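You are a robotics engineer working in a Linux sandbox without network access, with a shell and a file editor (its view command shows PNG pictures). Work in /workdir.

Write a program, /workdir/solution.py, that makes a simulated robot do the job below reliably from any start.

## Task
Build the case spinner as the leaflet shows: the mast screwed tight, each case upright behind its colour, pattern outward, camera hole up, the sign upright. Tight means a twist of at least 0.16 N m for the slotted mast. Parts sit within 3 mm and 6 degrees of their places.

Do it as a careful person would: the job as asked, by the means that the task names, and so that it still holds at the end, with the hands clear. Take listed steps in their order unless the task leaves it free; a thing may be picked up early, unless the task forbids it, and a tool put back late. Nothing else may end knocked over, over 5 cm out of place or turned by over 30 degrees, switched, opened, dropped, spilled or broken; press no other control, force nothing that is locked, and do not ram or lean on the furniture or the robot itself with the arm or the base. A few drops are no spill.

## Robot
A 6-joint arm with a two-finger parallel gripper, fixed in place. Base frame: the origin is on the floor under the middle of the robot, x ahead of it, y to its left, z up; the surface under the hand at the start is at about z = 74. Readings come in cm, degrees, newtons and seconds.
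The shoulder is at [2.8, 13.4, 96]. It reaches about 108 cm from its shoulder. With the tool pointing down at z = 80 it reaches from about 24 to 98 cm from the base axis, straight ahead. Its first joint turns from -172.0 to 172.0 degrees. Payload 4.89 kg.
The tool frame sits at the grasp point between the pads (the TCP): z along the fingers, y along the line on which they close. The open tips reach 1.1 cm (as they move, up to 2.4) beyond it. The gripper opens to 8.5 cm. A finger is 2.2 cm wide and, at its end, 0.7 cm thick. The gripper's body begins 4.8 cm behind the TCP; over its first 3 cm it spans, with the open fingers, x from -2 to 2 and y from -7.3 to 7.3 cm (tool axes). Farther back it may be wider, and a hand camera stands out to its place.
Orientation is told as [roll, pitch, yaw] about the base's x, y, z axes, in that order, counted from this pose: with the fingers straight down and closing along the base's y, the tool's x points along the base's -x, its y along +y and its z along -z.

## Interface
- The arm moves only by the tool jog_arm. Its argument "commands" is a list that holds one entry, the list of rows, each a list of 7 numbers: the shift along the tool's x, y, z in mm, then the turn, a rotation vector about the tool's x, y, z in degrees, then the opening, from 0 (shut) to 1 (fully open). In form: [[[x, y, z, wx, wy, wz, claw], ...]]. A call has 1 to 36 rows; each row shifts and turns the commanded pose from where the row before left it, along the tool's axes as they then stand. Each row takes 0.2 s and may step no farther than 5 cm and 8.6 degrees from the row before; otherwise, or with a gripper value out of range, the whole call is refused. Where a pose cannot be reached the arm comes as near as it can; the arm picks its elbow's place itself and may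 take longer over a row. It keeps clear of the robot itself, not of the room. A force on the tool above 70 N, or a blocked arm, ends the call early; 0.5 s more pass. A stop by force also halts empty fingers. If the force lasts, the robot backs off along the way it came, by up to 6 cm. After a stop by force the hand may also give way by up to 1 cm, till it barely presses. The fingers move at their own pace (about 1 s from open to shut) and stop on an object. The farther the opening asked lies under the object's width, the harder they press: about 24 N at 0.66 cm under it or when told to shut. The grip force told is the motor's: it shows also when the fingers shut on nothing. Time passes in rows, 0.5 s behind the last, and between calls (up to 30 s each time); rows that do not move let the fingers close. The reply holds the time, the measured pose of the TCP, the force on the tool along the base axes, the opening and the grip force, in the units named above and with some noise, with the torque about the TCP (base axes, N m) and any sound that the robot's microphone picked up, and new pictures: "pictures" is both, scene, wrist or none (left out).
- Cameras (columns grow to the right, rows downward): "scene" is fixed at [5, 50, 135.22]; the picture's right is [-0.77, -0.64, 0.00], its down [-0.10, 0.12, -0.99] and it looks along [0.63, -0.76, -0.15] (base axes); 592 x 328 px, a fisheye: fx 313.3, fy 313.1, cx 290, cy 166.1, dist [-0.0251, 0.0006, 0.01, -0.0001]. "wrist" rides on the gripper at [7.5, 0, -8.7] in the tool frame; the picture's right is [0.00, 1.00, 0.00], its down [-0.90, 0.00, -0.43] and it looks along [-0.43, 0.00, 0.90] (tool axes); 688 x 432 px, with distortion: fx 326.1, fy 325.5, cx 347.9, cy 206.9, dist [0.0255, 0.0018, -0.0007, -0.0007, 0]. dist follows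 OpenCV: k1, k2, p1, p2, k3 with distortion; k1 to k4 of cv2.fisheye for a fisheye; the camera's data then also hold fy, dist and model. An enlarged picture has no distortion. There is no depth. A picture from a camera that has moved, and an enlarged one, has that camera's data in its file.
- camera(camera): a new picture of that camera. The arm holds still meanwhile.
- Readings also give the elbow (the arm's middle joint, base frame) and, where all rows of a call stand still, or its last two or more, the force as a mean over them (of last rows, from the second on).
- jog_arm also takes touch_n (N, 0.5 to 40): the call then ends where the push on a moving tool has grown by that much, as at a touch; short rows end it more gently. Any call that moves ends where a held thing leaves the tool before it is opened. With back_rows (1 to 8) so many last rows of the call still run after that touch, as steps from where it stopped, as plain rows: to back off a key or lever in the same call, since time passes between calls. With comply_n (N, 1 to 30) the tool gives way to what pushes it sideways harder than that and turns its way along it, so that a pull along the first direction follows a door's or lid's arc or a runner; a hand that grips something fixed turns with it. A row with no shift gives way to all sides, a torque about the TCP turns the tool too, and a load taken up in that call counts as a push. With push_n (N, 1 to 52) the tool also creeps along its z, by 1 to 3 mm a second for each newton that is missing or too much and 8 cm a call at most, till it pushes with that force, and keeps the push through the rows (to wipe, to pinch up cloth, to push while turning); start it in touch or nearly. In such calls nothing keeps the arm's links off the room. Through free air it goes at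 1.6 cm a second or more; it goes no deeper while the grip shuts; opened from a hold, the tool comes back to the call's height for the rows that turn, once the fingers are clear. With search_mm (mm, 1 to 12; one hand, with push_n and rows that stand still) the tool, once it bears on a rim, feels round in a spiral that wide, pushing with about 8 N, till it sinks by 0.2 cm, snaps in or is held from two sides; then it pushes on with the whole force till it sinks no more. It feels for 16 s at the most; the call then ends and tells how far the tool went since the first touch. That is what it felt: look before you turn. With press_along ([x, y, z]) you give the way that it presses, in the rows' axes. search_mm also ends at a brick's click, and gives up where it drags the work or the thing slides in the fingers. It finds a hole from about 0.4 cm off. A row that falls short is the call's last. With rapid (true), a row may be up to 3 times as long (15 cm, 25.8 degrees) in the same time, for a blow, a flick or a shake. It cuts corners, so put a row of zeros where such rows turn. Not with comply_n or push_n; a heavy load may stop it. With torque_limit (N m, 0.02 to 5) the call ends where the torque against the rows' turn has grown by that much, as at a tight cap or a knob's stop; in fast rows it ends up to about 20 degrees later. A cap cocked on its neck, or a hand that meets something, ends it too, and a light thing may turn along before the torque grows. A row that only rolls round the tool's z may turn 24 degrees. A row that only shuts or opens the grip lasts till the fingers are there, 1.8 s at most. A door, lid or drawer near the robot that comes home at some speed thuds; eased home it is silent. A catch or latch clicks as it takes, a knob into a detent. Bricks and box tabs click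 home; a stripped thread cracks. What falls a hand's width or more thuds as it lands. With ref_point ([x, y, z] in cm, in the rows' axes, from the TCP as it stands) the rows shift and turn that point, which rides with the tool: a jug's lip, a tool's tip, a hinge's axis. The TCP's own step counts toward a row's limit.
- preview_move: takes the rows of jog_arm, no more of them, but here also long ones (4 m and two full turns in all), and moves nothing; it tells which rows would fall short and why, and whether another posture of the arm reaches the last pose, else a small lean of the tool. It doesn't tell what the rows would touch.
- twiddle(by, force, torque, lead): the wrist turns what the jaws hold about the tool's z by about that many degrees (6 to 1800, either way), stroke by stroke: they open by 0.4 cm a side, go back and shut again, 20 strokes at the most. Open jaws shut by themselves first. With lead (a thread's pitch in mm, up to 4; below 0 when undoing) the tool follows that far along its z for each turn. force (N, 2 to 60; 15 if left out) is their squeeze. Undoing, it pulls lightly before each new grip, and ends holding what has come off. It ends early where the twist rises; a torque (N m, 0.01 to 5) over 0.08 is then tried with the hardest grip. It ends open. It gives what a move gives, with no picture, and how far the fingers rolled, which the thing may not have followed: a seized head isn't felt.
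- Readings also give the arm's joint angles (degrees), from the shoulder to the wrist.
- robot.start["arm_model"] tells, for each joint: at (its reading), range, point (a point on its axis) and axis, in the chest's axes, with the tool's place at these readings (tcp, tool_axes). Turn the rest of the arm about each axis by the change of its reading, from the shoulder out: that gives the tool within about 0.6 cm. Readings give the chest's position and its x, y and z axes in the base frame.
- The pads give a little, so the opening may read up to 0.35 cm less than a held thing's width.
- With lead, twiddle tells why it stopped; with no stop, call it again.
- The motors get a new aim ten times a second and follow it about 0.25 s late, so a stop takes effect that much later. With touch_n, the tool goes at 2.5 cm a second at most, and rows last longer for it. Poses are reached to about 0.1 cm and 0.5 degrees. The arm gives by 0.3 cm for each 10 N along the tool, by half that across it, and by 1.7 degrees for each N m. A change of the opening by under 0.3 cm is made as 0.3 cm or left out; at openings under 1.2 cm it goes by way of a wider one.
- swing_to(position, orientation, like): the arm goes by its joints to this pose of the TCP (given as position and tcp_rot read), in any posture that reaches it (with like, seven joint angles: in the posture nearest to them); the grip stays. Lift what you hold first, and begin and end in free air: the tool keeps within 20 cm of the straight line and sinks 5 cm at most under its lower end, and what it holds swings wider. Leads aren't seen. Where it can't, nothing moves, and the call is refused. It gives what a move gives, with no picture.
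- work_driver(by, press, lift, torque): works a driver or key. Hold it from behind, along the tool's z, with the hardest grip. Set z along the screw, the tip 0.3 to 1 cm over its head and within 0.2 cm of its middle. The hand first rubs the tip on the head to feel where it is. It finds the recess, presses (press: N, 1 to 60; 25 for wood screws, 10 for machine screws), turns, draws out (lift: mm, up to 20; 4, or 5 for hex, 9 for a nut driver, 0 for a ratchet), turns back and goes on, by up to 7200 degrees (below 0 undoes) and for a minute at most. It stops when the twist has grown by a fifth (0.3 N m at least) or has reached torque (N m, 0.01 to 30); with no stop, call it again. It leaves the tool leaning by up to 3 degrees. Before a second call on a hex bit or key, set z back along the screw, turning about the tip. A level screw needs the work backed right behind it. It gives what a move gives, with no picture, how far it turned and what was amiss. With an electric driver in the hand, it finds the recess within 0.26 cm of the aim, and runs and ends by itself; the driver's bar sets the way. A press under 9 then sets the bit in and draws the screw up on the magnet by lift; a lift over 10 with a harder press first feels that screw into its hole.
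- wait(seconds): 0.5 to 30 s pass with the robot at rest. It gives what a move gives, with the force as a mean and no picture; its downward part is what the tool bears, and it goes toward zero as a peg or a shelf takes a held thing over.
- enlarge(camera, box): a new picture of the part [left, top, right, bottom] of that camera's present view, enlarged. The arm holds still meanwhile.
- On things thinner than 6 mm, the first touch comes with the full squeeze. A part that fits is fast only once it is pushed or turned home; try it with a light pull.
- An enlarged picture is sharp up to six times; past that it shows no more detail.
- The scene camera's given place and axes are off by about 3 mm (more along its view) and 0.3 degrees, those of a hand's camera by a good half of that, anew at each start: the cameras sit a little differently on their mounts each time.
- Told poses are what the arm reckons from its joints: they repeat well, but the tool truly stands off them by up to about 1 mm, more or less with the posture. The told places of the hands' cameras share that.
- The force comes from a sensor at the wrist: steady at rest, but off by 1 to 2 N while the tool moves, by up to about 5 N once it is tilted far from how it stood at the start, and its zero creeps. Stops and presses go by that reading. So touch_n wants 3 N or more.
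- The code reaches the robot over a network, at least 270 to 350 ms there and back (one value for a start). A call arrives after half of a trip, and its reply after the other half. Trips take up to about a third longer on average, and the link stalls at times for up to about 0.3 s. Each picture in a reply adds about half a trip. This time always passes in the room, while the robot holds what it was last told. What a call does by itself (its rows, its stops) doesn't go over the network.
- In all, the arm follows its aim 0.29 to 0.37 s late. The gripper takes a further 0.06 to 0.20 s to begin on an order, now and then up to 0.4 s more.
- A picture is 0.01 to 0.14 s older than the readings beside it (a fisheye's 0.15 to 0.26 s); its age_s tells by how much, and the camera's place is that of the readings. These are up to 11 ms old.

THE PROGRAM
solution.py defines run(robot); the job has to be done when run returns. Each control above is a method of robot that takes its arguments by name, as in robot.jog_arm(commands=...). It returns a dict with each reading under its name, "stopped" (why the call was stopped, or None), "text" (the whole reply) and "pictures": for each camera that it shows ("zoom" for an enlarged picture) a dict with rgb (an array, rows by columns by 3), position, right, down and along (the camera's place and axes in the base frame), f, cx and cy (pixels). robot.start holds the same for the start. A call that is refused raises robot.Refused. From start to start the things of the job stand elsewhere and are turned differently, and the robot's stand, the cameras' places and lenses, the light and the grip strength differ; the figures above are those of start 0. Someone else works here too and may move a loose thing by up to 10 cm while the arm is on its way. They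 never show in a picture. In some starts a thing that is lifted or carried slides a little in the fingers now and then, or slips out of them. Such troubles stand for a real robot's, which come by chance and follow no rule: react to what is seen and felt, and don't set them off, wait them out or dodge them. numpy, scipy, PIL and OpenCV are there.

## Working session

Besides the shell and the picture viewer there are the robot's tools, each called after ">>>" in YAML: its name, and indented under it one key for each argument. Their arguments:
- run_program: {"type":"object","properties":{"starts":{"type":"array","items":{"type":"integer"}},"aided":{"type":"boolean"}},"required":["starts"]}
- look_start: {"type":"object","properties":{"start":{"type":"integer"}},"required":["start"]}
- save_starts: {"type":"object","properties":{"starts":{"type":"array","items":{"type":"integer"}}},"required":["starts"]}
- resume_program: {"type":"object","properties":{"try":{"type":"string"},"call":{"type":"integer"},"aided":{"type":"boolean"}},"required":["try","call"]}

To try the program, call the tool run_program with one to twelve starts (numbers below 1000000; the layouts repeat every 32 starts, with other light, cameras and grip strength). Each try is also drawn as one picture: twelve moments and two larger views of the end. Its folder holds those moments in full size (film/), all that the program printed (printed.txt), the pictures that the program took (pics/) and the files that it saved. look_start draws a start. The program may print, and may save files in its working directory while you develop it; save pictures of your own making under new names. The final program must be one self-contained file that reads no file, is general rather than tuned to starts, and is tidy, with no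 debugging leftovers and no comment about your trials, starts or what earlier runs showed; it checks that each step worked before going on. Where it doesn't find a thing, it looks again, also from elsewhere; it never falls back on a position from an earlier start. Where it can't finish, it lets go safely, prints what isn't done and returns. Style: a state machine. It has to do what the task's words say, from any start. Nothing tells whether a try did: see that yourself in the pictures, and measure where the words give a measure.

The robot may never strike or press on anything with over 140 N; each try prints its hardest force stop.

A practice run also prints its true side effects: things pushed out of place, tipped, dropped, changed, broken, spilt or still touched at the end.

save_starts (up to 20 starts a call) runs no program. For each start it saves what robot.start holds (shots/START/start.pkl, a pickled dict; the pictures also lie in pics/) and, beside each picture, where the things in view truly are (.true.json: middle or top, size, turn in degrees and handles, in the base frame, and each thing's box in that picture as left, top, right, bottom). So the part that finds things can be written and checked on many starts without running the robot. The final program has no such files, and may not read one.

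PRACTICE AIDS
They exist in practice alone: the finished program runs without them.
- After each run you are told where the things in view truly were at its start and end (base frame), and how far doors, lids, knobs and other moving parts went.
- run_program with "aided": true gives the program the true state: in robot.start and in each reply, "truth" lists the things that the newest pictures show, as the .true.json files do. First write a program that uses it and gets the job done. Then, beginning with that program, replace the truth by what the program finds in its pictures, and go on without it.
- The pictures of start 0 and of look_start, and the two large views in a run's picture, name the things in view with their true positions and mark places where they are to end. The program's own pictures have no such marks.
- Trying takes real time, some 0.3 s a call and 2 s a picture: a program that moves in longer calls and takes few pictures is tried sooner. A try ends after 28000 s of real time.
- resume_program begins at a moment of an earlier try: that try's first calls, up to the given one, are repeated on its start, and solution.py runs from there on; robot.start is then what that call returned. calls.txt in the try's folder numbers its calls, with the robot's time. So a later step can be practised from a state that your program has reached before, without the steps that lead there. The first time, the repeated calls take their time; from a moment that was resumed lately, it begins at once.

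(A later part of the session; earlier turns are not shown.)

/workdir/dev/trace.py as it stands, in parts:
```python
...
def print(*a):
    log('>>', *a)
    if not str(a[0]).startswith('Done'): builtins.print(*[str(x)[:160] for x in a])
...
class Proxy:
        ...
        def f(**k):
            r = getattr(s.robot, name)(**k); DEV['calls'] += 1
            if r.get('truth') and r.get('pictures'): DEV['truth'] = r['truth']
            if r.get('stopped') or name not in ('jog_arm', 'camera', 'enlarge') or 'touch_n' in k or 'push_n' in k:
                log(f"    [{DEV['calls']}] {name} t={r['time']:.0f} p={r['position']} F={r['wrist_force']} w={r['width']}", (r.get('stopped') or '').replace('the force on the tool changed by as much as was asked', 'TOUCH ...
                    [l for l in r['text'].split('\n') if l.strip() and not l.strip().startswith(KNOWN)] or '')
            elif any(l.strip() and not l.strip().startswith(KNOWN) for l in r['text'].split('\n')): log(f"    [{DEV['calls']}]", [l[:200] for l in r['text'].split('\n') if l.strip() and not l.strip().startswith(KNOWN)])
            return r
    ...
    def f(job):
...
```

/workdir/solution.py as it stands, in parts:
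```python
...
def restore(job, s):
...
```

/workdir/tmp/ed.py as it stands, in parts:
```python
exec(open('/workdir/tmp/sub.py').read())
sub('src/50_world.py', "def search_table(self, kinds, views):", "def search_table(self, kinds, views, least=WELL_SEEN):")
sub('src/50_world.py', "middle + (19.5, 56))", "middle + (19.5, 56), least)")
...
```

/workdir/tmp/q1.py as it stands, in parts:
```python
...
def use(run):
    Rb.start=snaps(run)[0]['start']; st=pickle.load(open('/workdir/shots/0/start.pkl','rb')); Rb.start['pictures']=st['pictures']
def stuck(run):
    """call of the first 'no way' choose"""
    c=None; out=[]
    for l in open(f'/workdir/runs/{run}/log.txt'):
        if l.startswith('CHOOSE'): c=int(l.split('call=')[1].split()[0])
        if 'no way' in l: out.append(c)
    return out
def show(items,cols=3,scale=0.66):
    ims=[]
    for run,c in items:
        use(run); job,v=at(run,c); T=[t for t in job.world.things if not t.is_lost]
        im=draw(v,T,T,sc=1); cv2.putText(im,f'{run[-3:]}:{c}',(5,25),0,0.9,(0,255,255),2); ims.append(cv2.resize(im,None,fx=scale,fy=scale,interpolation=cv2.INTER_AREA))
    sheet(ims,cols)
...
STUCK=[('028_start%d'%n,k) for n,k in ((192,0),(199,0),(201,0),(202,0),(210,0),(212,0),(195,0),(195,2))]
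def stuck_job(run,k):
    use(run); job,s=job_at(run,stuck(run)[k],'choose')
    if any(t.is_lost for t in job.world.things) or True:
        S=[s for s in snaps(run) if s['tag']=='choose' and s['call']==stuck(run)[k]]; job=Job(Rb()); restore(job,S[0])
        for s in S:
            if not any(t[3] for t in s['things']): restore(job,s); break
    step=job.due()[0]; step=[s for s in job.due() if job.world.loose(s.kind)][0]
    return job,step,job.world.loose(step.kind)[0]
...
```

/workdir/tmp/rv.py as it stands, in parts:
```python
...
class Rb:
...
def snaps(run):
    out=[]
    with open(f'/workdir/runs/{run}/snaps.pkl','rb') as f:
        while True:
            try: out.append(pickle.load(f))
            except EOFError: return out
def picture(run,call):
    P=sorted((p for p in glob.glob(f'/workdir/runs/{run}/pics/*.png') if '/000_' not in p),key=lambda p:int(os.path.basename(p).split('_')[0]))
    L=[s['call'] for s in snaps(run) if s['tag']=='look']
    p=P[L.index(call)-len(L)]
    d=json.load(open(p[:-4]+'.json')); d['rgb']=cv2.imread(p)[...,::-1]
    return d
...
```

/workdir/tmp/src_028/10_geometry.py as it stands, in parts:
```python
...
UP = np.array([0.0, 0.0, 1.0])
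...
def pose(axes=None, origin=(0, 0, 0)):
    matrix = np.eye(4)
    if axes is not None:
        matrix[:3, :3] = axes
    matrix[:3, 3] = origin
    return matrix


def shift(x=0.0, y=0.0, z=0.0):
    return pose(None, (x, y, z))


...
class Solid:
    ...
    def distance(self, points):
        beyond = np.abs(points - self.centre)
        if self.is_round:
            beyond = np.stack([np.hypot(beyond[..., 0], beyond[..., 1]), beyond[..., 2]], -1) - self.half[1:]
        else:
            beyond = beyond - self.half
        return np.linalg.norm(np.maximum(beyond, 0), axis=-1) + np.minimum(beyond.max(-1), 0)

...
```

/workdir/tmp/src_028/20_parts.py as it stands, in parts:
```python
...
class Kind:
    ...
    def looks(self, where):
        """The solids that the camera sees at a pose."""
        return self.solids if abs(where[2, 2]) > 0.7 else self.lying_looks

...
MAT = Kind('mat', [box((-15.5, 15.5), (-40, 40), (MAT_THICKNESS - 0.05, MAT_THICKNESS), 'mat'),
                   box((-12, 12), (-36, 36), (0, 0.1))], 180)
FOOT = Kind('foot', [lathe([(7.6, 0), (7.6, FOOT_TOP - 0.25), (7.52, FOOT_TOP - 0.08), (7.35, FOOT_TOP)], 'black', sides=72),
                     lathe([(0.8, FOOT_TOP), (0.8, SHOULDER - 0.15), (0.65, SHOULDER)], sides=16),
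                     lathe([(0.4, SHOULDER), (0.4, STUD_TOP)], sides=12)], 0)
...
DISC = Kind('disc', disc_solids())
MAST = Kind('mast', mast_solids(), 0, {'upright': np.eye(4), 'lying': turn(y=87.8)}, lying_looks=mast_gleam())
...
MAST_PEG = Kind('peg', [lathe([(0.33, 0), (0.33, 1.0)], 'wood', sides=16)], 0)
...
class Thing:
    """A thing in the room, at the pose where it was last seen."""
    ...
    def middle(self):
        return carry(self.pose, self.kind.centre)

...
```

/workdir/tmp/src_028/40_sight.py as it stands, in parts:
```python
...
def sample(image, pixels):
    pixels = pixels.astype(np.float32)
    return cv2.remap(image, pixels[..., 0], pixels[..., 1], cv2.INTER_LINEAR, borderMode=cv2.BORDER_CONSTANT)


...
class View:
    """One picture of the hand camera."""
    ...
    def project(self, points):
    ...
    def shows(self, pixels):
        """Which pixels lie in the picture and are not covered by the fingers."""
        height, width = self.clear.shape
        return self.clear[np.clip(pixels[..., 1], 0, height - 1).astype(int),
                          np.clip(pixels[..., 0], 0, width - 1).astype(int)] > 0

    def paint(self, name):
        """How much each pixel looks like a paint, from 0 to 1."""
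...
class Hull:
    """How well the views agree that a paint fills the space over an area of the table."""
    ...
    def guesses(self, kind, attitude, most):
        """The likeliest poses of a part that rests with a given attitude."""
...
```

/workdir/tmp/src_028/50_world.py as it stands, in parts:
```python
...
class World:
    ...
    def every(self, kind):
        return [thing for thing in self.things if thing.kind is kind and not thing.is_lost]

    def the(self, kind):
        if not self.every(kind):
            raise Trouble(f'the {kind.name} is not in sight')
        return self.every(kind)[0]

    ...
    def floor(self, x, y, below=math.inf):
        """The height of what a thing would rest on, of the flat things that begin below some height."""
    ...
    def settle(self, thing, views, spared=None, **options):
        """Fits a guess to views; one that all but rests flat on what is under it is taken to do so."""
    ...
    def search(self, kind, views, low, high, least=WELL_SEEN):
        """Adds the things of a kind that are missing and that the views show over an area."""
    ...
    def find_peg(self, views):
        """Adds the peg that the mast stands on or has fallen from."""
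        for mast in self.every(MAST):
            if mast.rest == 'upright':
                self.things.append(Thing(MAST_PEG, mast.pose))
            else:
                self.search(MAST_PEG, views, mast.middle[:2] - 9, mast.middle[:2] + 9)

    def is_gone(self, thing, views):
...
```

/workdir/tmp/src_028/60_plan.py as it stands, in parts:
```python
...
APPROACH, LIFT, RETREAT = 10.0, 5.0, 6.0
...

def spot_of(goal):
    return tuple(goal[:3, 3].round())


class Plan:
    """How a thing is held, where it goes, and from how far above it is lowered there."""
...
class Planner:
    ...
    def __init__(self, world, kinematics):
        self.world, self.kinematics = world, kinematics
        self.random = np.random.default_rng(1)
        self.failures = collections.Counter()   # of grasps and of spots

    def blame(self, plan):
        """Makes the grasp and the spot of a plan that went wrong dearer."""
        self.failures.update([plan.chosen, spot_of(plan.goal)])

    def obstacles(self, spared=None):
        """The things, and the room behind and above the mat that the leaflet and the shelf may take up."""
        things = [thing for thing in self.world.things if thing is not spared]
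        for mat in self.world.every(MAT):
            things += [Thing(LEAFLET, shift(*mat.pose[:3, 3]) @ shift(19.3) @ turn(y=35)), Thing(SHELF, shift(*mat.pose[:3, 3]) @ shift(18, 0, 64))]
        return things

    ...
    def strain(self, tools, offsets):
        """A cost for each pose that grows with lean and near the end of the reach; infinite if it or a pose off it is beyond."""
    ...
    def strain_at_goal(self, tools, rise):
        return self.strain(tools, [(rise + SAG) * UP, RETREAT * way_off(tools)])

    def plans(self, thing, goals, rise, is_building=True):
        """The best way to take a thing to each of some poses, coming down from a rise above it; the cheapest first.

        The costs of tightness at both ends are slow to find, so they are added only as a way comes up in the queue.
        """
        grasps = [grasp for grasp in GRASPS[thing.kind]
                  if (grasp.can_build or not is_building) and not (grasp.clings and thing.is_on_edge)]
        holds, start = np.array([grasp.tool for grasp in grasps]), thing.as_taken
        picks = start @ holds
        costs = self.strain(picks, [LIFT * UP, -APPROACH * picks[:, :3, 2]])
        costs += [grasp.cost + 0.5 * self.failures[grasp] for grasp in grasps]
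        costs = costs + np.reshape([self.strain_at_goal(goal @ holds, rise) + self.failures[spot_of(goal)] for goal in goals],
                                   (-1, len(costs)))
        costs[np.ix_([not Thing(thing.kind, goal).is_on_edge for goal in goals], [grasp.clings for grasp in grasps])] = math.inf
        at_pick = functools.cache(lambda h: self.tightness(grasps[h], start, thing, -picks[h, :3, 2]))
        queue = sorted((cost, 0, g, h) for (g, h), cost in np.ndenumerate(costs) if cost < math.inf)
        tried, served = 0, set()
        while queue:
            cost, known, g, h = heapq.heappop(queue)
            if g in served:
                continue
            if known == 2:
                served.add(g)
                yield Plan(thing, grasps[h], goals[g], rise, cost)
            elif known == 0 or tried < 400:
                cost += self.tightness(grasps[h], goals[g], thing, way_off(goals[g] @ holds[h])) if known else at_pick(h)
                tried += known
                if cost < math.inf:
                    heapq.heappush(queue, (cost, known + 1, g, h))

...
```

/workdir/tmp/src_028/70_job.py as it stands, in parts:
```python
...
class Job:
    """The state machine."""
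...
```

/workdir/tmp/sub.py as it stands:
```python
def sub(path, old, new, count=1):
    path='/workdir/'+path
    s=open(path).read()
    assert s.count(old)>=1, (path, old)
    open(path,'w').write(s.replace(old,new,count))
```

```bash
cd /workdir && cat tmp/rv.py; cat tmp/t7.py; cat dev/trace.py; cat dev/snap.py; cat tmp/lg.sh; cat tmp/st.py; ls runs | tr '\n' ' '
```

```text
exec(open('/workdir/tmp/common.py').read()); exec(open('/workdir/dev/snap.py').read())
import json,os,functools
class Rb:
    class Refused(Exception): pass
    start=pickle.load(open('/workdir/shots/0/start.pkl','rb'))
@functools.cache
def snaps(run):
    out=[]
    with open(f'/workdir/runs/{run}/snaps.pkl','rb') as f:
        while True:
            try: out.append(pickle.load(f))
            except EOFError: return out
def picture(run,call):
    P=sorted((p for p in glob.glob(f'/workdir/runs/{run}/pics/*.png') if '/000_' not in p),key=lambda p:int(os.path.basename(p).split('_')[0]))
    L=[s['call'] for s in snaps(run) if s['tag']=='look']
    p=P[L.index(call)-len(L)]
    d=json.load(open(p[:-4]+'.json')); d['rgb']=cv2.imread(p)[...,::-1]
    return d
def job_at(run,call,tag='look'):
    s=[s for s in snaps(run) if s['call']==call and s['tag']==tag][0]
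    job=Job(Rb()); restore(job,s); return job,s
def at(run,call):
    job,s=job_at(run,call)
    v=View(picture(run,call),job.camera,s['told'],s['width'])
    if job.is_carrying: job.plan.thing.pose=v.tool@inverse(job.plan.grasp.tool)
    return job,v
def looks(run,tag):
    """calls of looks made in a state"""
    out=[]; cur=None
    for s in snaps(run):
        if s['tag']!='look': cur=s['tag']
        elif cur==tag: out.append(s['call'])
    return out
if __name__=='__main__':
    sc=int(sys.argv[1]); ims=[]
    for a in sys.argv[2:]:
        run,call=a.split(':'); raw=call.endswith('r'); job,v=at(run,int(call.rstrip('r')))
        T=[t for t in job.world.things if not t.is_lost]
        im=draw(v,[] if raw else T,T,sc=sc); cv2.putText(im,a,(5,20),0,0.6,(0,255,255),2); ims.append(im)
    sheet(ims,2 if sc==1 else 1)
exec(open('/workdir/tmp/rv.py').read().split("if __name__")[0])
def replay(run):
    S=snaps(run); L=looks(run,'survey'); job=Job(Rb()); job.camera.mount=[s for s in S if s['tag']=='look'][0]['cam'][0]
    V=iter([View(picture(run,c),job.camera,x['told'],x['width']) for c in L for x in S if x['call']==c and x['tag']=='look'])
    job.look_from=lambda sights:[v for _,v in zip(sights,V)]
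    job.survey(); return job
if __name__=='__main__':
  for d in sorted(p for a in sys.argv[1:] for p in glob.glob(f'/workdir/runs/{a}*')):
    run=d.split('/')[-1]; t0=time.process_time(); job=replay(run); W=job.world
    ref,_=job_at(run,[s for s in snaps(run) if s['tag'] not in ('survey','look')][0]['call'],[s for s in snaps(run) if s['tag'] not in ('survey','look')][0]['tag']); o=[]
    for t in W.things:
        c=[x for x in ref.world.things if x.kind is t.kind]
        r=min(c,key=lambda x:math.dist(x.middle,t.middle)) if c else None
        if r is None or math.dist(r.middle,t.middle)>.3 or (t.kind.period==360 and gap(r.pose,t.pose)[1]>3): o.append(f'{t.kind.name}{t.middle.round(1)}{r and np.round(gap(r.pose,t.pose),1)}')
    print(run,[k.name for k in W.missing()],round(time.process_time()-t0),*o,flush=True)

np.set_printoptions(suppress=True, linewidth=220, precision=2)
DEV = dict(calls=0, truth=[], snaps=[], job=None, indent='')
def log(*a):
    with open('log.txt', 'a') as f: builtins.print(*a, file=f)
def print(*a):
    log('>>', *a)
    if not str(a[0]).startswith('Done'): builtins.print(*[str(x)[:160] for x in a])
def dump(tag, **more):
    DEV['snaps'].append(dict(tag=tag, call=DEV['calls'], **more, **snapshot(DEV['job'])))
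    with open('snaps.pkl', 'ab') as f: pickle.dump(DEV['snaps'].pop(), f)
KNOWN = ('joints allow', 'joints allow a turn', 'fingers rolled', 'taken', 'time', 'position', 'tcp_rot', 'wrist_', 'width', 'grasp_force', 'joint angles', 'elbow', 'chest', 'mean force', 'stop', 'strokes', 'picture', 'wrist', 'truth')
class Proxy:
    def __init__(s, robot): s.robot, s.start, s.Refused = robot, robot.start, robot.Refused
    def __getattr__(s, name):
        def f(**k):
            r = getattr(s.robot, name)(**k); DEV['calls'] += 1
            if r.get('truth') and r.get('pictures'): DEV['truth'] = r['truth']
            if r.get('stopped') or name not in ('jog_arm', 'camera', 'enlarge') or 'touch_n' in k or 'push_n' in k:
                log(f"    [{DEV['calls']}] {name} t={r['time']:.0f} p={r['position']} F={r['wrist_force']} w={r['width']}", (r.get('stopped') or '').replace('the force on the tool changed by as much as was asked', 'TOUCH').split('; the commanded')[0][:200],
                    [l for l in r['text'].split('\n') if l.strip() and not l.strip().startswith(KNOWN)] or '')
            elif any(l.strip() and not l.strip().startswith(KNOWN) for l in r['text'].split('\n')): log(f"    [{DEV['calls']}]", [l[:200] for l in r['text'].split('\n') if l.strip() and not l.strip().startswith(KNOWN)])
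            return r
        return f
def terr(thing):
    t = nearest_truth(thing, DEV['truth'])
    if not t or thing.kind is MAT: return ''
    ref = [x for x in DEV['truth'] if x['name'] == 'spinner foot']
    dy = '' if thing.kind.period == 0 else ' dyaw %.1f' % wrap(heading(thing.pose[:3, 0]) - t['yaw'] - (90 if thing.kind.name in ('disc', 'spinner') else 0))
    return f"err {thing.middle - t['centre']}{dy} tilt {angle_between(thing.pose[:3, 2], UP):.1f}/{t['tilt']}"
def _wrap_state(name):
    inner = getattr(Job, name)
    def f(job):
        log(f"{name.upper()} call={DEV['calls']} t={job.arm.reading['time']:.0f} cpu={_time.process_time():.0f}")
        dump(name)
        try: r = inner(job)
        except (Trouble, job.robot.Refused): raise
        except Exception: log(traceback.format_exc()); raise
        if name == 'choose' and r is State.REACH:
            p = job.plan; tool = p.thing.pose @ p.grasp.tool
            log(f"  plan {job.step.name if job.step else 'DETOUR ' + p.thing.kind.name} cost={p.cost:.1f} from {p.thing.middle} {p.thing.rest} att={job.arm.kinematics.attitude(tool)} to att={job.arm.kinematics.attitude(p.goal @ p.grasp.tool)} tcp={p.grasp.tool[:3, 3]} w={p.grasp.width} open={p.grasp.opening:.1f}")
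        if name == 'take': log(f'  width {job.arm.width}')
        if name in ('survey', 'search'):
            log('  missing', [k.name for k in job.world.missing()], 'cam', job.camera.error[:3, 3], rotation_vector(job.camera.error[:3, :3]))
        return r
    setattr(Job, name, f)
for _s in State:
    if _s is not State.END: _wrap_state(_s.value)
_look = Job.look
def look(job, *a, **k):
    v = _look(job, *a, **k); dump('look'); return v
Job.look = look
_closer = Job.look_closer
def look_closer(job, *a):
    v = _closer(job, *a); dump('look'); return v
Job.look_closer = look_closer
_fit = World.fit
NAMES = {id(v): k for k, v in globals().items() if isinstance(v, tuple) and len(v) == 6 and k.isupper()}
def fit(world, thing, views, spread, *a, **o):
    import sys
    f = _fit(world, thing, views, spread, *a, **o); caller = sys._getframe(1).f_code.co_name
    if caller in ('follow', 'follow_spinner', 'reach', 'locate') or (caller == 'is_gone' and f.count > 30 and f.support < 0.45):
        fr = o.get('frame', thing.pose); d = inverse(fr) @ f.pose @ inverse(thing.pose) @ fr
        log(f"  fit[{DEV['calls']}] {thing.kind.name} {NAMES.get(id(spread))} {'SITS ' * (caller == 'locate')}{'GONE? ' * (caller == 'is_gone')}s={f.support:.2f} n={f.count} d={d[:3, 3]} r={rotation_vector(d[:3, :3]).round(1)} {terr(f.thing)}")
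    if 'frame' in o and caller != 'locate': DEV.setdefault('grips', []).append(f)
    return f
World.fit = fit
_grip = Job.measure_grip
def measure_grip(job, view):
    DEV['grips'] = []; p = job.plan; nominal = Thing(p.thing.kind, view.tool @ inverse(p.grasp.tool)); before = p.grasp.tool
    try: _grip(job, view)
    finally:
        firm = DEV['grips'][0]; slid = max(DEV['grips'][1:] or [firm], key=lambda f: f.all_round)
        rel = lambda f: (lambda d: f"{f.all_round:.2f} d={d[:3, 3]} r={rotation_vector(d[:3, :3]).round(1)}")(inverse(view.tool) @ f.pose @ inverse(nominal.pose) @ view.tool)
        t = nearest_truth(nominal, DEV['truth'])
        tr = '' if not t else f"true {(t['centre'] - nominal.middle) @ view.tool[:3, :3]} tilt {t['tilt']}"
        log(f"  grip[{DEV['calls']}] w={job.arm.width} firm {rel(firm)} | {'SLID' if p.grasp.tool is not before else 'slid'} {rel(slid)} | {tr}")
Job.measure_grip = measure_grip
_height = Job.height
def height(job):
    r = _height(job)
    if DEV.get('h') != DEV['calls']: log(f'  height {r:.2f} off={(job.plan.thing.pose - job.plan.goal)[:2, 3]}')
    DEV['h'] = DEV['calls']; return r
Job.height = height
_slot = slot_heading
def slot_heading(views, top):
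    r = _slot(views, top); t = [x for x in DEV['truth'] if x['name'] == 'slotted mast']
    log(f"  slot {wrap(2 * (r + heading(top[:3, 0]))) / 2:.1f} true {t and t[0]['yaw']}"); return r
_take = Job.take
def take(job):
    log('  at pick:', terr(job.plan.thing)); return _take(job)
Job.take = take
RESUME = None
MOST_SETBACKS = 7
def run(robot):
    proxy = Proxy(robot)
    if RESUME:
        import base64
        s = min(pickle.loads(base64.b64decode(RESUME)), key=lambda s: abs(s['time'] - robot.start['time'])); proxy.start = s['start']
    job = DEV['job'] = Job(proxy)
    st = {k: v for k, v in proxy.start.items() if k != 'truth'}
    st['pictures'] = {c: {k: v for k, v in p.items() if k != 'rgb'} for c, p in st['pictures'].items()}
    dump('start', start=st)
    if RESUME:
        restore(job, s); DEV['calls'] = s['call']; job.arm.reading = robot.start
        job.survey = lambda: (s['pre'] and eval(s['pre'][0])(job)) or State(s['tag'])
    job.run()
    log(f"END t={job.arm.reading['time']:.0f} cpu={_time.process_time():.0f} setbacks={job.setbacks}")

import pickle, builtins, time as _time, traceback
KINDS = dict(mat=MAT, foot=FOOT, ring=RING, collar=COLLAR, disc=DISC, mast=MAST, holder=HOLDER, peg=MAST_PEG, crack=CASE_RACK, srack=SIGN_RACK, sign=SIGN, **CASES)
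def kind_key(k): return [n for n in KINDS if KINDS[n] is k][0]
def snapshot(job):
    T = job.world.things
    ix = lambda t: T.index(t) if t in T else None
    p = job.plan
    return dict(things=[(kind_key(t.kind), t.pose.copy(), ix(t.base), t.is_lost) for t in T], parts=[ix(s.part) for s in job.steps],
                cam=(job.camera.mount, job.camera.error, job.camera.tint), carrying=job.is_carrying, way_out=job.way_out, step=job.steps.index(job.step) if job.step else None,
                plan=None if p is None or ix(p.thing) is None else (ix(p.thing), dict(vars(p.grasp)), p.goal, p.rise, p.cost),
                arm=(job.arm.aim, job.arm.offset, job.arm.opening), told=job.arm.told, width=job.arm.width, time=job.arm.reading['time'])
def restore(job, s):
    T = job.world.things; T[:] = [Thing(KINDS[k], p) for k, p, _, _ in s['things']]
    for t, (_, _, b, lost) in zip(T, s['things']): t.base, t.is_lost = (None if b is None else T[b]), lost
    for st, i in zip(job.steps, s['parts']): st.part = None if i is None else T[i]
    job.camera.mount, job.camera.error, job.camera.tint = s['cam']
    job.is_carrying, job.way_out, job.step = s['carrying'], s['way_out'], None if s['step'] is None else job.steps[s['step']]
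    if s['plan']:
        g = Grasp.__new__(Grasp); vars(g).update({'clings': False} | s['plan'][1]); job.plan = Plan(T[s['plan'][0]], g, *s['plan'][2:])
    job.arm.aim, job.arm.offset, job.arm.opening = s['arm']
#!/bin/sh
# lg.sh RUN FROM TO : compact log
sed -n "${2:-1},${3:-200}p" /workdir/runs/$1*/log.txt | sed -E 's/ +/ /g; s/\[ /[/g; s/ \]/]/g; s/([^0-9])0\./\1./g; s/ cpu=[0-9]+//; s/jog_arm t=[0-9]+ //' | sed -E "s/,? ?'hardest press[^']*'//" | grep -vE '^ *\[[0-9]+\] \[\]$' | grep -v "^CHOOSE\|^REACH\|^CARRY\|^RELEASE\|^CHECK\|^START\|times; it has" | cut -c1-${4:-190}
import sys,re,glob
"""st.py RUNPREFIX [all]: one line per step that was not plain"""
sq=lambda s: re.sub(r'\[ ','[',re.sub(' +',' ',s)).replace(' ]',']').replace('0.','.')
for d in sorted(glob.glob(f'/workdir/runs/{sys.argv[1]}*')):
    print('==',d.split('/')[-1]); cur=''; odd=False; last=''
    def flush():
        if cur and (odd or len(sys.argv)>2): print(cur)
    for l in open(d+'/log.txt'):
        l=l.rstrip()
        if l.startswith('  plan'):
            flush(); odd='DETOUR' in l; nh=0
            cur=re.sub(r'the | on the post| behind| in its holder| in the slot','',l[7:l.index(' cost')])+' c'+re.search(r'cost=(\S+)',l)[1]+(' W' if 'w=0.3' in l else '')
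        elif l.startswith('TAKE'): cur+=' @'+re.search(r'call=(\d+)',l)[1]
        elif l.startswith('  grip'):
            t=re.search(r'true (\[.*?\]) tilt (\S+)',l); big=t and max(abs(float(x)) for x in t[1][1:-1].split())>0.3
            if 'SLID' in l or big: odd=True; cur+=f" g{l[7:l.index(']')]}:"+sq(l.split('|')[1] if 'SLID' in l else '')+('true'+sq(t[1])+t[2] if t else '')
        elif l.startswith('  height'): cur+=' h'+l.split()[1]; nh+=1; odd|=nh>1
        elif 'SITS' in l:
            m=re.search(r'SITS (s=\S+) n=\d+ d=(\[.*?\]) r=(\[.*?\])',l); cur+=' '+sq(' '.join(m.groups())); odd|=float(m[1][2:])<.6
        elif 'GONE?' in l: cur+=' gone?'+l[6:l.index('SEATED')]+re.search(r's=\S+',l)[0]; odd=True
        elif l.startswith('  slot'): cur+=l[1:]
        elif 'Trouble' in l or 'No longer' in l:
            if l!=last: cur+=' !!'+l.split('state ')[-1][:60]
            last=l; odd=True
        elif l.startswith('    [') and 'heard' in l: cur+=' {'+l[5:l.index(']')]+re.search(r"heard([^']*)",l)[1]+'}'; odd=True
        elif l.startswith('END') or 'Traceback' in l or 'Error' in l: flush(); cur=''; print(l)
    flush()
002_start1 004_start4 005_start4 006_start4 007_start4 008_start1 008_start22 008_start24 009_start11 011_start33 011_start34 011_start35 011_start43 011_start45 011_start46 011_start49 011_start54 011_start56 011_start57 011_start60 011_start61 012_start12 012_start17 012_start4 012_start7 013_start0 013_start17 013_start18 013_start22 013_start4 013_start7 014_start64 014_start65 014_start68 014_start71 014_start72 014_start74 014_start76 014_start83 014_start86 014_start95 015_start105 015_start109 015_start112 015_start122 015_start123 015_start125 015_start98 015_start99 016_start112 017_start130 017_start131 017_start137 017_start149 017_start154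 017_start155 017_start156 017_start157 019_start137 020_start137 021_start130 022_start137 023_start137 024_start137 025_start130 026_start137 027_start162 027_start163 027_start165 027_start169 027_start173 027_start174 027_start176 027_start181 027_start184 027_start187 027_start188 027_start189 028_start192 028_start194 028_start195 028_start196 028_start199 028_start201 028_start202 028_start204 028_start208 028_start210 028_start212 028_start214 
```

```bash
cd /workdir && cat > tmp/u1.py <<'EOF'
exec(open('/workdir/tmp/q1.py').read())
def views_of(run,tag,job):
    S=snaps(run); L=looks(run,tag)
    return [View(picture(run,c),job.camera,x['told'],x['width']) for c in L for x in S if x['call']==c and x['tag']=='look']
for run in ['028_start194','028_start195','027_start162','027_start163','027_start181','027_start188','027_start189','017_start130','017_start131','017_start149','017_start154','017_start156','017_start157','015_start98','015_start99','015_start122','015_start125']:
  try:
    use(run); S=snaps(run); s=[s for s in S if s['tag'] not in ('survey','look','start')][0]
    job=Job(Rb()); restore(job,s); W=job.world
    V=views_of(run,'survey',job)[1:]
    mast=W.every(MAST)[0]; foot=W.the(FOOT)
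    had=[(p.middle-foot.middle)[:2].round(1) for p in W.every(MAST_PEG)]
    W.things=[t for t in W.things if t.kind is not MAST_PEG]
    screens=[t for t in W.things if t.kind not in (MAT,FOOT,DISC)]
    hull=Hull(V,mast.middle[:2]-12,mast.middle[:2]+12,W.floor,screens)
    g=hull.guesses(MAST_PEG,MAST_PEG.rests['upright'],4)
    fits=[W.settle(Thing(MAST_PEG,x),V,reaches=(1.5,.8,.4,.2)) for x in g]
    print(run,mast.rest,had,'mast',(mast.middle-foot.middle)[:2].round(1),[((f.thing.middle-foot.middle)[:2].round(1),round(f.support,2),f.count) for f in fits])
  except Exception as e: print(run,'ERR',repr(e))
EOF
OMP_NUM_THREADS=1 python tmp/u1.py
```

```text
028_start194 lying [] mast [  2.1 -12. ] []
028_start195 lying [array([  3.5, -14. ])] mast [  3.7 -15.4] [(array([ 15.7, -23.2]), np.float64(0.19), 20), (array([ 15.6, -26.5]), np.float64(0.22), 18), (array([16. , -4.5]), np.float64(0.12), 65), (array([ 16.1, -11.4]), np.float64(0.12), 72)]
027_start162 lying [array([  3.6, -14. ])] mast [  2.1 -11.9] [(array([  3.6, -14. ]), np.float64(0.66), 68)]
027_start163 lying [array([  3.5, -14. ])] mast [  3.7 -15.4] [(array([ 16.1, -27. ]), np.float64(0.08), 24), (array([16.1, -4.9]), np.float64(0.13), 65), (array([ 16.1, -13. ]), np.float64(0.12), 65), (array([  3.5, -14. ]), np.float64(0.75), 70)]
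027_start181 lying [array([  3.5, -14. ])] mast [  2.8 -12.1] [(array([  3.5, -14. ]), np.float64(0.7), 65)]
027_start188 lying [] mast [  1.2 -13.8] []
027_start189 lying [] mast [  5.1 -12.9] [(array([ 16. , -14.9]), np.float64(0.11), 58), (array([ 16.1, -25.6]), np.float64(0.16), 33), (array([16. , -4.8]), np.float64(0.09), 65)]
017_start130 ERR KeyError('start')
017_start131 ERR KeyError('start')
017_start149 ERR KeyError('start')
017_start154 ERR KeyError('start')
017_start156 ERR KeyError('start')
017_start157 ERR KeyError('start')
015_start98 ERR KeyError('start')
015_start99 ERR KeyError('start')
015_start122 ERR KeyError('start')
015_start125 ERR KeyError('start')
```

```bash
cd /workdir && cat > tmp/u2.py <<'EOF'
exec(open('/workdir/tmp/u1.py').read().split("for run in")[0])
rows=[]
for run in ['028_start194','028_start195','027_start188','027_start189']:
    use(run); S=snaps(run); s=[s for s in S if s['tag'] not in ('survey','look','start')][0]
    job=Job(Rb()); restore(job,s); W=job.world
    V=views_of(run,'survey',job)[1:]; foot=W.the(FOOT)
    p=np.r_[foot.middle[:2]+(3.5,-14),75.3]; ims=[]
    for v in V:
        px=v.project(p)
        if v.shows(px) and 30<px[0]<650 and 30<px[1]<400:
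            x,y=px.astype(int); c=v.rgb[y-25:y+25,x-25:x+25].clip(0,255).astype(np.uint8)[...,::-1]
            ims.append(cv2.resize(c,(150,150),interpolation=cv2.INTER_CUBIC))
    ims=(ims+[np.zeros((150,150,3),np.uint8)]*9)[:9]; rows.append(np.hstack(ims))
cv2.imwrite('/workdir/tmp/a.png',np.vstack(rows))
EOF
OMP_NUM_THREADS=1 python tmp/u2.py
```

```text
(no output)
```

View /workdir/tmp/a.png

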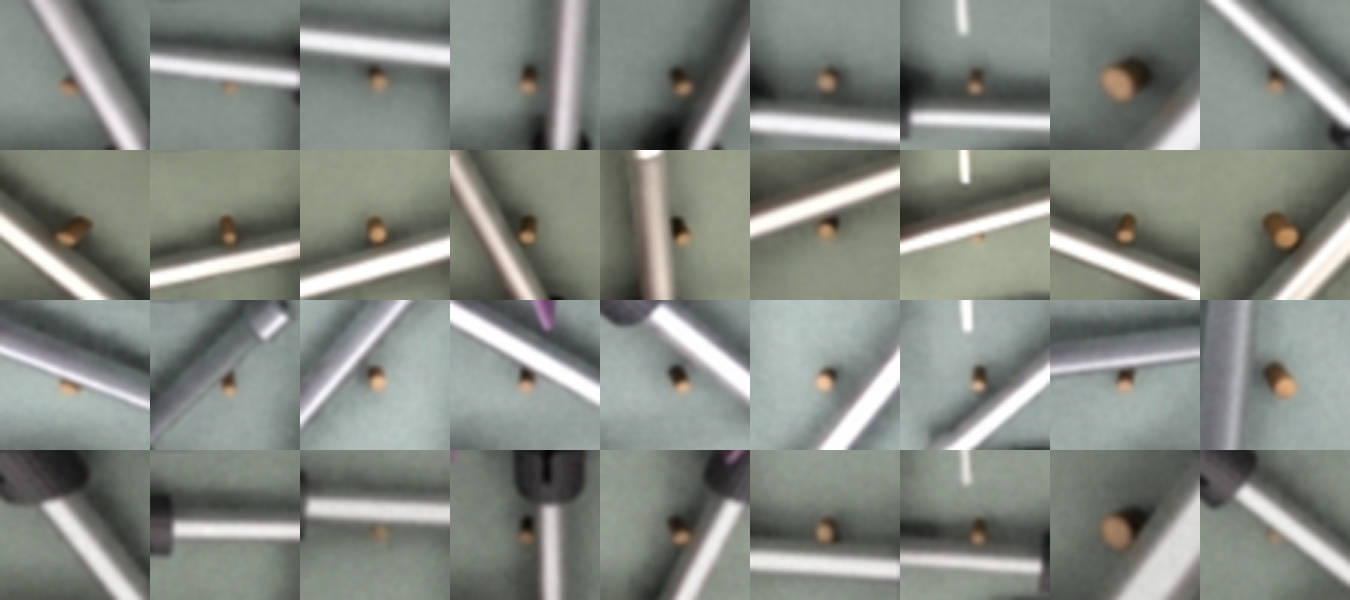

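```bash
cd /workdir && cat > tmp/u3.py <<'EOF'
exec(open('/workdir/tmp/u1.py').read().split("for run in")[0])
for run in ['028_start194','028_start195','027_start188','027_start189','027_start162','027_start163','027_start181']:
    use(run); S=snaps(run); s=[s for s in S if s['tag'] not in ('survey','look','start')][0]
    job=Job(Rb()); restore(job,s); W=job.world
    V=views_of(run,'survey',job)[1:]; foot=W.the(FOOT); mast=W.the(MAST)
    x,y=np.mgrid[-9:9:0.1,-9:9:0.1]+mast.middle[:2,None,None]
    spots=np.stack([x,y,0*x+75.7],-1)
    wood=np.mean([sample(v.paint('wood'),v.project(spots)) for v in V],0).astype(np.float32)
    sc=cv2.blur(wood,(3,3))-2*cv2.blur(wood,(25,25))
    i=np.unravel_index(sc.argmax(),sc.shape); best=sc[i]
    far=np.hypot(x-x[i],y-y[i])>1.5
    p=np.r_[foot.middle[:2]+(3.5,-14),75.8]
    hs=[]
    for v in V:
        px=v.project(p)
        if v.shows(px): v.paint('wood'); hs.append((int(sample(v.maps['hue'],px[None,None])[0,0]),round(float(sample(v.maps['chroma'],px[None,None])[0,0]),2)))
    print(run,(spots[i]-foot.middle)[:2].round(2),round(float(best),2),round(float(sc[far].max()),2),hs)
EOF
OMP_NUM_THREADS=1 python tmp/u3.py
```

```text
028_start194 [  3.45 -14.06] 0.46 0.03 [(-28, 0.31), (-24, 0.2), (-33, 0.3), (-36, 0.32), (-36, 0.36), (-30, 0.3), (-34, 0.29), (-33, 0.35), (-33, 0.3), (-38, 0.39)]
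028_start195 [  3.33 -14.  ] 0.54 0.33 [(-39, 0.43), (-35, 0.37), (-36, 0.34), (-36, 0.34), (-37, 0.33), (-30, 0.29), (1, 0.14), (-36, 0.36), (-35, 0.35), (-38, 0.41)]
027_start188 [  3.39 -13.97] 0.54 0.32 [(-29, 0.3), (-37, 0.35), (-35, 0.33), (-33, 0.3), (-34, 0.33), (-30, 0.31), (-32, 0.29), (-32, 0.35), (-35, 0.33), (-39, 0.41)]
027_start189 [  3.39 -14.18] 0.31 0.22 [(45, 0.08), (43, 0.08), (-27, 0.23), (-30, 0.3), (-34, 0.32), (-30, 0.31), (-35, 0.32), (-27, 0.32), (-4, 0.12), (-27, 0.25)]
027_start162 [  3.49 -14.05] 0.56 0.04 [(-34, 0.36), (-26, 0.22), (-34, 0.35), (-35, 0.35), (-37, 0.37), (-33, 0.33), (-29, 0.31), (-37, 0.38), (-34, 0.32), (-38, 0.42)]
027_start163 [  3.43 -14.  ] 0.54 0.32 [(-36, 0.39), (-37, 0.37), (-33, 0.34), (-31, 0.33), (-33, 0.32), (-30, 0.3), (0, 0.14), (-32, 0.35), (-33, 0.35), (-38, 0.41)]
027_start181 [  3.41 -14.1 ] 0.53 0.18 [(-24, 0.25), (-38, 0.34), (-32, 0.32), (-33, 0.32), (-34, 0.34), (-29, 0.3), (-28, 0.28), (-31, 0.35), (-34, 0.34), (-38, 0.4)]
```

```bash
cd /workdir && cat tmp/sub.py && cat tmp/common.py | head -40 && cat > tmp/e1.py <<'EOF'
exec(open('/workdir/tmp/sub.py').read())
sub('src/50_world.py','''        """Adds the peg that the mast stands on or has fallen from."""
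        for mast in self.every(MAST):
            if mast.rest == 'upright':
                self.things.append(Thing(MAST_PEG, mast.pose))
            else:
                self.search(MAST_PEG, views, mast.middle[:2] - 9, mast.middle[:2] + 9)
''','''        """Adds the peg that the mast stands on or has fallen from; that one shows as a speck of wood near it."""
        for mast in self.every(MAST):
            if mast.rest == 'upright':
                self.things.append(Thing(MAST_PEG, mast.pose))
                continue
            x, y = np.mgrid[-9:9:0.1, -9:9:0.1] + mast.middle[:2, None, None]
            tops = np.stack([x, y, self.floor(x, y) + 0.9], -1)
            wood = np.mean([sample(view.paint('wood'), view.project(tops)) for view in views], axis=0)
            specks = cv2.blur(wood, (3, 3)) - 2 * cv2.blur(wood, (25, 25))
            for case in [thing for thing in self.things if thing.kind.rack]:
                specks *= case.distance(tops) > 2
            if specks.max() > 0.12:
                self.things.append(Thing(MAST_PEG, shift(*tops.reshape(-1, 3)[specks.argmax()] - 0.9 * UP)))
''')
sub('src/60_plan.py','''def spot_of(goal):
    return tuple(goal[:3, 3].round())


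''','')
sub('src/60_plan.py','''        self.failures = collections.Counter()   # of grasps and of spots

    def blame(self, plan):
        """Makes the grasp and the spot of a plan that went wrong dearer."""
        self.failures.update([plan.chosen, spot_of(plan.goal)])
''','''        self.failures = collections.Counter()   # of grasps
        self.bad_spots = []

    def blame(self, plan):
        """Makes the grasp of a plan that went wrong dearer, and the spots at both its ends."""
        self.failures[plan.chosen] += 1
        self.bad_spots += [(plan.thing.pose @ plan.chosen.tool)[:3, 3], plan.goal[:3, 3]]

    def dread(self, poses):
        """A cost for each pose that grows with the plans that went wrong near it."""
        return sum(np.exp(-np.square(poses[..., :3, 3] - spot).sum(-1) / 4) for spot in self.bad_spots)
''')
sub('src/60_plan.py','''        costs = self.strain(picks, [LIFT * UP, -APPROACH * picks[:, :3, 2]])
''','''        costs = self.strain(picks, [LIFT * UP, -APPROACH * picks[:, :3, 2]]) + self.dread(picks)
''')
sub('src/60_plan.py','''        costs = costs + np.reshape([self.strain_at_goal(goal @ holds, rise) + self.failures[spot_of(goal)] for goal in goals],
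                                   (-1, len(costs)))
''','''        costs = costs + np.reshape([self.strain_at_goal(goal @ holds, rise) + self.dread(goal) for goal in goals], (-1, len(costs)))
''')
EOF
python tmp/e1.py && python build.py && cat > tmp/u4.py <<'EOF'
exec(open('/workdir/tmp/u1.py').read().split("for run in")[0])
for run in ['028_start194','028_start195','027_start188','027_start189','027_start162','027_start163','027_start181']:
    use(run); S=snaps(run); s=[s for s in S if s['tag'] not in ('survey','look','start')][0]
    job=Job(Rb()); restore(job,s); W=job.world
    V=views_of(run,'survey',job)[1:]; foot=W.the(FOOT)
    W.things=[t for t in W.things if t.kind is not MAST_PEG]
    t0=time.time(); W.find_peg(V); print(run,[(p.pose[:3,3]-foot.pose[:3,3]).round(2) for p in W.every(MAST_PEG)],round(time.time()-t0,1))
EOF
OMP_NUM_THREADS=1 python tmp/u4.py
```

```text
def sub(path, old, new, count=1):
    path='/workdir/'+path
    s=open(path).read()
    assert s.count(old)>=1, (path, old)
    open(path,'w').write(s.replace(old,new,count))
import glob, pickle, numpy as np, cv2, sys, time
SRC=''.join(open(p).read() for p in sorted(glob.glob('/workdir/src/*.py')))
exec(compile(SRC,'src','exec'))
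exec(open('/workdir/dev/truth.py').read())
STARTS=[33,35,43,45,46,54,61]
def load(s): return pickle.load(open(f'/workdir/runs/011_start{s}/data.pkl','rb'))
np.set_printoptions(suppress=True,linewidth=220,precision=2)
def views_of(D):
    S=D['shots']; cam=Camera(S['over']['pic'],S['over']['tool'])
    V={n:View(s['pic'],cam,s['tool'],s['width']) for n,s in S.items() if n!='up'}
    cam.learn_tint(V['over']); cam.learn_mount(list(V.values()))
    return cam,V
def draw(view,things,others=None,reach=0.3,sc=2):
    im=cv2.resize(np.clip(view.rgb,0,255).astype(np.uint8)[...,::-1],None,fx=sc,fy=sc,interpolation=cv2.INTER_CUBIC)
    edge=cv2.morphologyEx(cv2.resize(view.clear,None,fx=sc,fy=sc),cv2.MORPH_GRADIENT,np.ones((2,2)))>0; im[edge]=(255,255,0)
    for t in things:
        m=Match(t,view,[o for o in (others or things) if o is not t],reach)
        if not len(m.points): continue
        for p,h in zip(view.project(carry(t.pose,m.points)),m.hits()):
            cv2.circle(im,tuple(np.round((p+.5)*sc-.5).astype(int).tolist()),1,(0,255,0) if h>.5 else (0,0,255),-1)
    return np.ascontiguousarray(im[::-1,::-1])
NOM=pose(np.array([[0,1,0],[-np.cos(np.radians(25.49)),0,-np.sin(np.radians(25.49))],[-np.sin(np.radians(25.49)),0,np.cos(np.radians(25.49))]]).T,(7.5,0,-8.7))
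def zoom_view(path,tint,width=8.5):
    r=pickle.load(open(path,'rb')); p=list(r['pictures'].values())[-1]; T=told_place(p)@inverse(NOM)
    cam=Camera(p,T); cam.tint=tint; return View(p,cam,T,width),r.get('truth')
def racks(things):
    out=[]
    for t in things:
        if t.kind in CASES.values() or t.kind is SIGN:
            out.append(Thing(SIGN_RACK if t.kind is SIGN else CASE_RACK, shift(*t.pose[:2,3],74.8)@turn(z=heading(t.pose[:3,0]))))
    return out
def wire(im,view,thing,sc,col=(255,0,255)):
    im=np.ascontiguousarray(im[::-1,::-1])
    for so in thing.kind.solids:
        P=(view.project(carry(thing.pose,so.points))+.5)*sc-.5
        cv2.polylines(im,[cv2.convexHull(P.astype(np.float32)).round().astype(np.int32)],True,col,1)
    return np.ascontiguousarray(im[::-1,::-1])
def calibrated(st):
    D=load(st); cam,V=views_of(D)
    G=[t for t in map(truth_thing,D['truth']) if t]; R=racks(G)
028_start194 [array([  3.46, -14.06,  -0.03])] 0.3
028_start195 [array([  3.34, -14.  ,  -0.03])] 0.2
027_start188 [array([  3.39, -13.97,  -0.03])] 0.2
027_start189 [array([  3.39, -14.18,  -0.03])] 0.2
027_start162 [array([  3.49, -14.05,  -0.02])] 0.2
027_start163 [array([  3.43, -14.  ,  -0.02])] 0.2
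027_start181 [array([  3.41, -14.09,  -0.03])] 0.2
```

```bash
cd /workdir && cat > tmp/u5.py <<'EOF'
exec(open('/workdir/tmp/q1.py').read())
items=[]
for run,k in STUCK:
    try:
        job,step,thing=stuck_job(run,k)
    except Exception as e: print(run,k,'ERR',e); continue
    c=stuck(run)[k]; L=[s['call'] for s in snaps(run) if s['tag']=='look' and s['call']>c][:3]
    foot=job.world.the(FOOT)
    print(run,k,c,thing.kind.name,thing.rest,'rel',(thing.middle-foot.pose[:3,3]).round(1),'foot',foot.middle[:2].round(),'z axis',thing.pose[:3,2].round(2),'y axis',thing.pose[:3,1].round(2))
    items.append((run,L[1] if len(L)>1 else L[0]))
show(items,cols=3,scale=0.7)
EOF
OMP_NUM_THREADS=1 python tmp/u5.py
```

```text
028_start192 0 545 sign on its back rel [ 12.5 -25.5  -0.1] foot [70. 17.] z axis [ 0.99  0.   -0.12] y axis [-0.12 -0.01 -0.99]
028_start199 0 440 pink case on its front rel [ 6.8 13.   0.8] foot [69.  6.] z axis [ 0.8  -0.6  -0.03] y axis [0.07 0.04 1.  ]
028_start201 0 504 holder on its front rel [9.7 6.4 2.5] foot [80. 11.] z axis [ 0.79  0.47 -0.39] y axis [0.3  0.24 0.92]
028_start202 0 450 green case on its front rel [11.7 -4.9  2. ] foot [74.  6.] z axis [ 0.14  0.99 -0.  ] y axis [ 0.39 -0.05  0.92]
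028_start210 0 264 holder on its front rel [-4.1 -0.   5.7] foot [70.  2.] z axis [-0.55 -0.01 -0.83] y axis [-0.83 -0.    0.55]
028_start212 0 378 pink case on its left end rel [  3.2 -21.    4.8] foot [80. 16.] z axis [-0.96 -0.24 -0.17] y axis [-0.29  0.82  0.49]
028_start195 0 551 green case on its front rel [16.4  8.8 -0.2] foot [64. 11.] z axis [-0. -1.  0.] y axis [0. 0. 1.]
028_start195 2 695 sign on its back rel [ -0.4 -27.9   0.2] foot [64. 11.] z axis [-1. -0.  0.] y axis [-0. -0. -1.]
```

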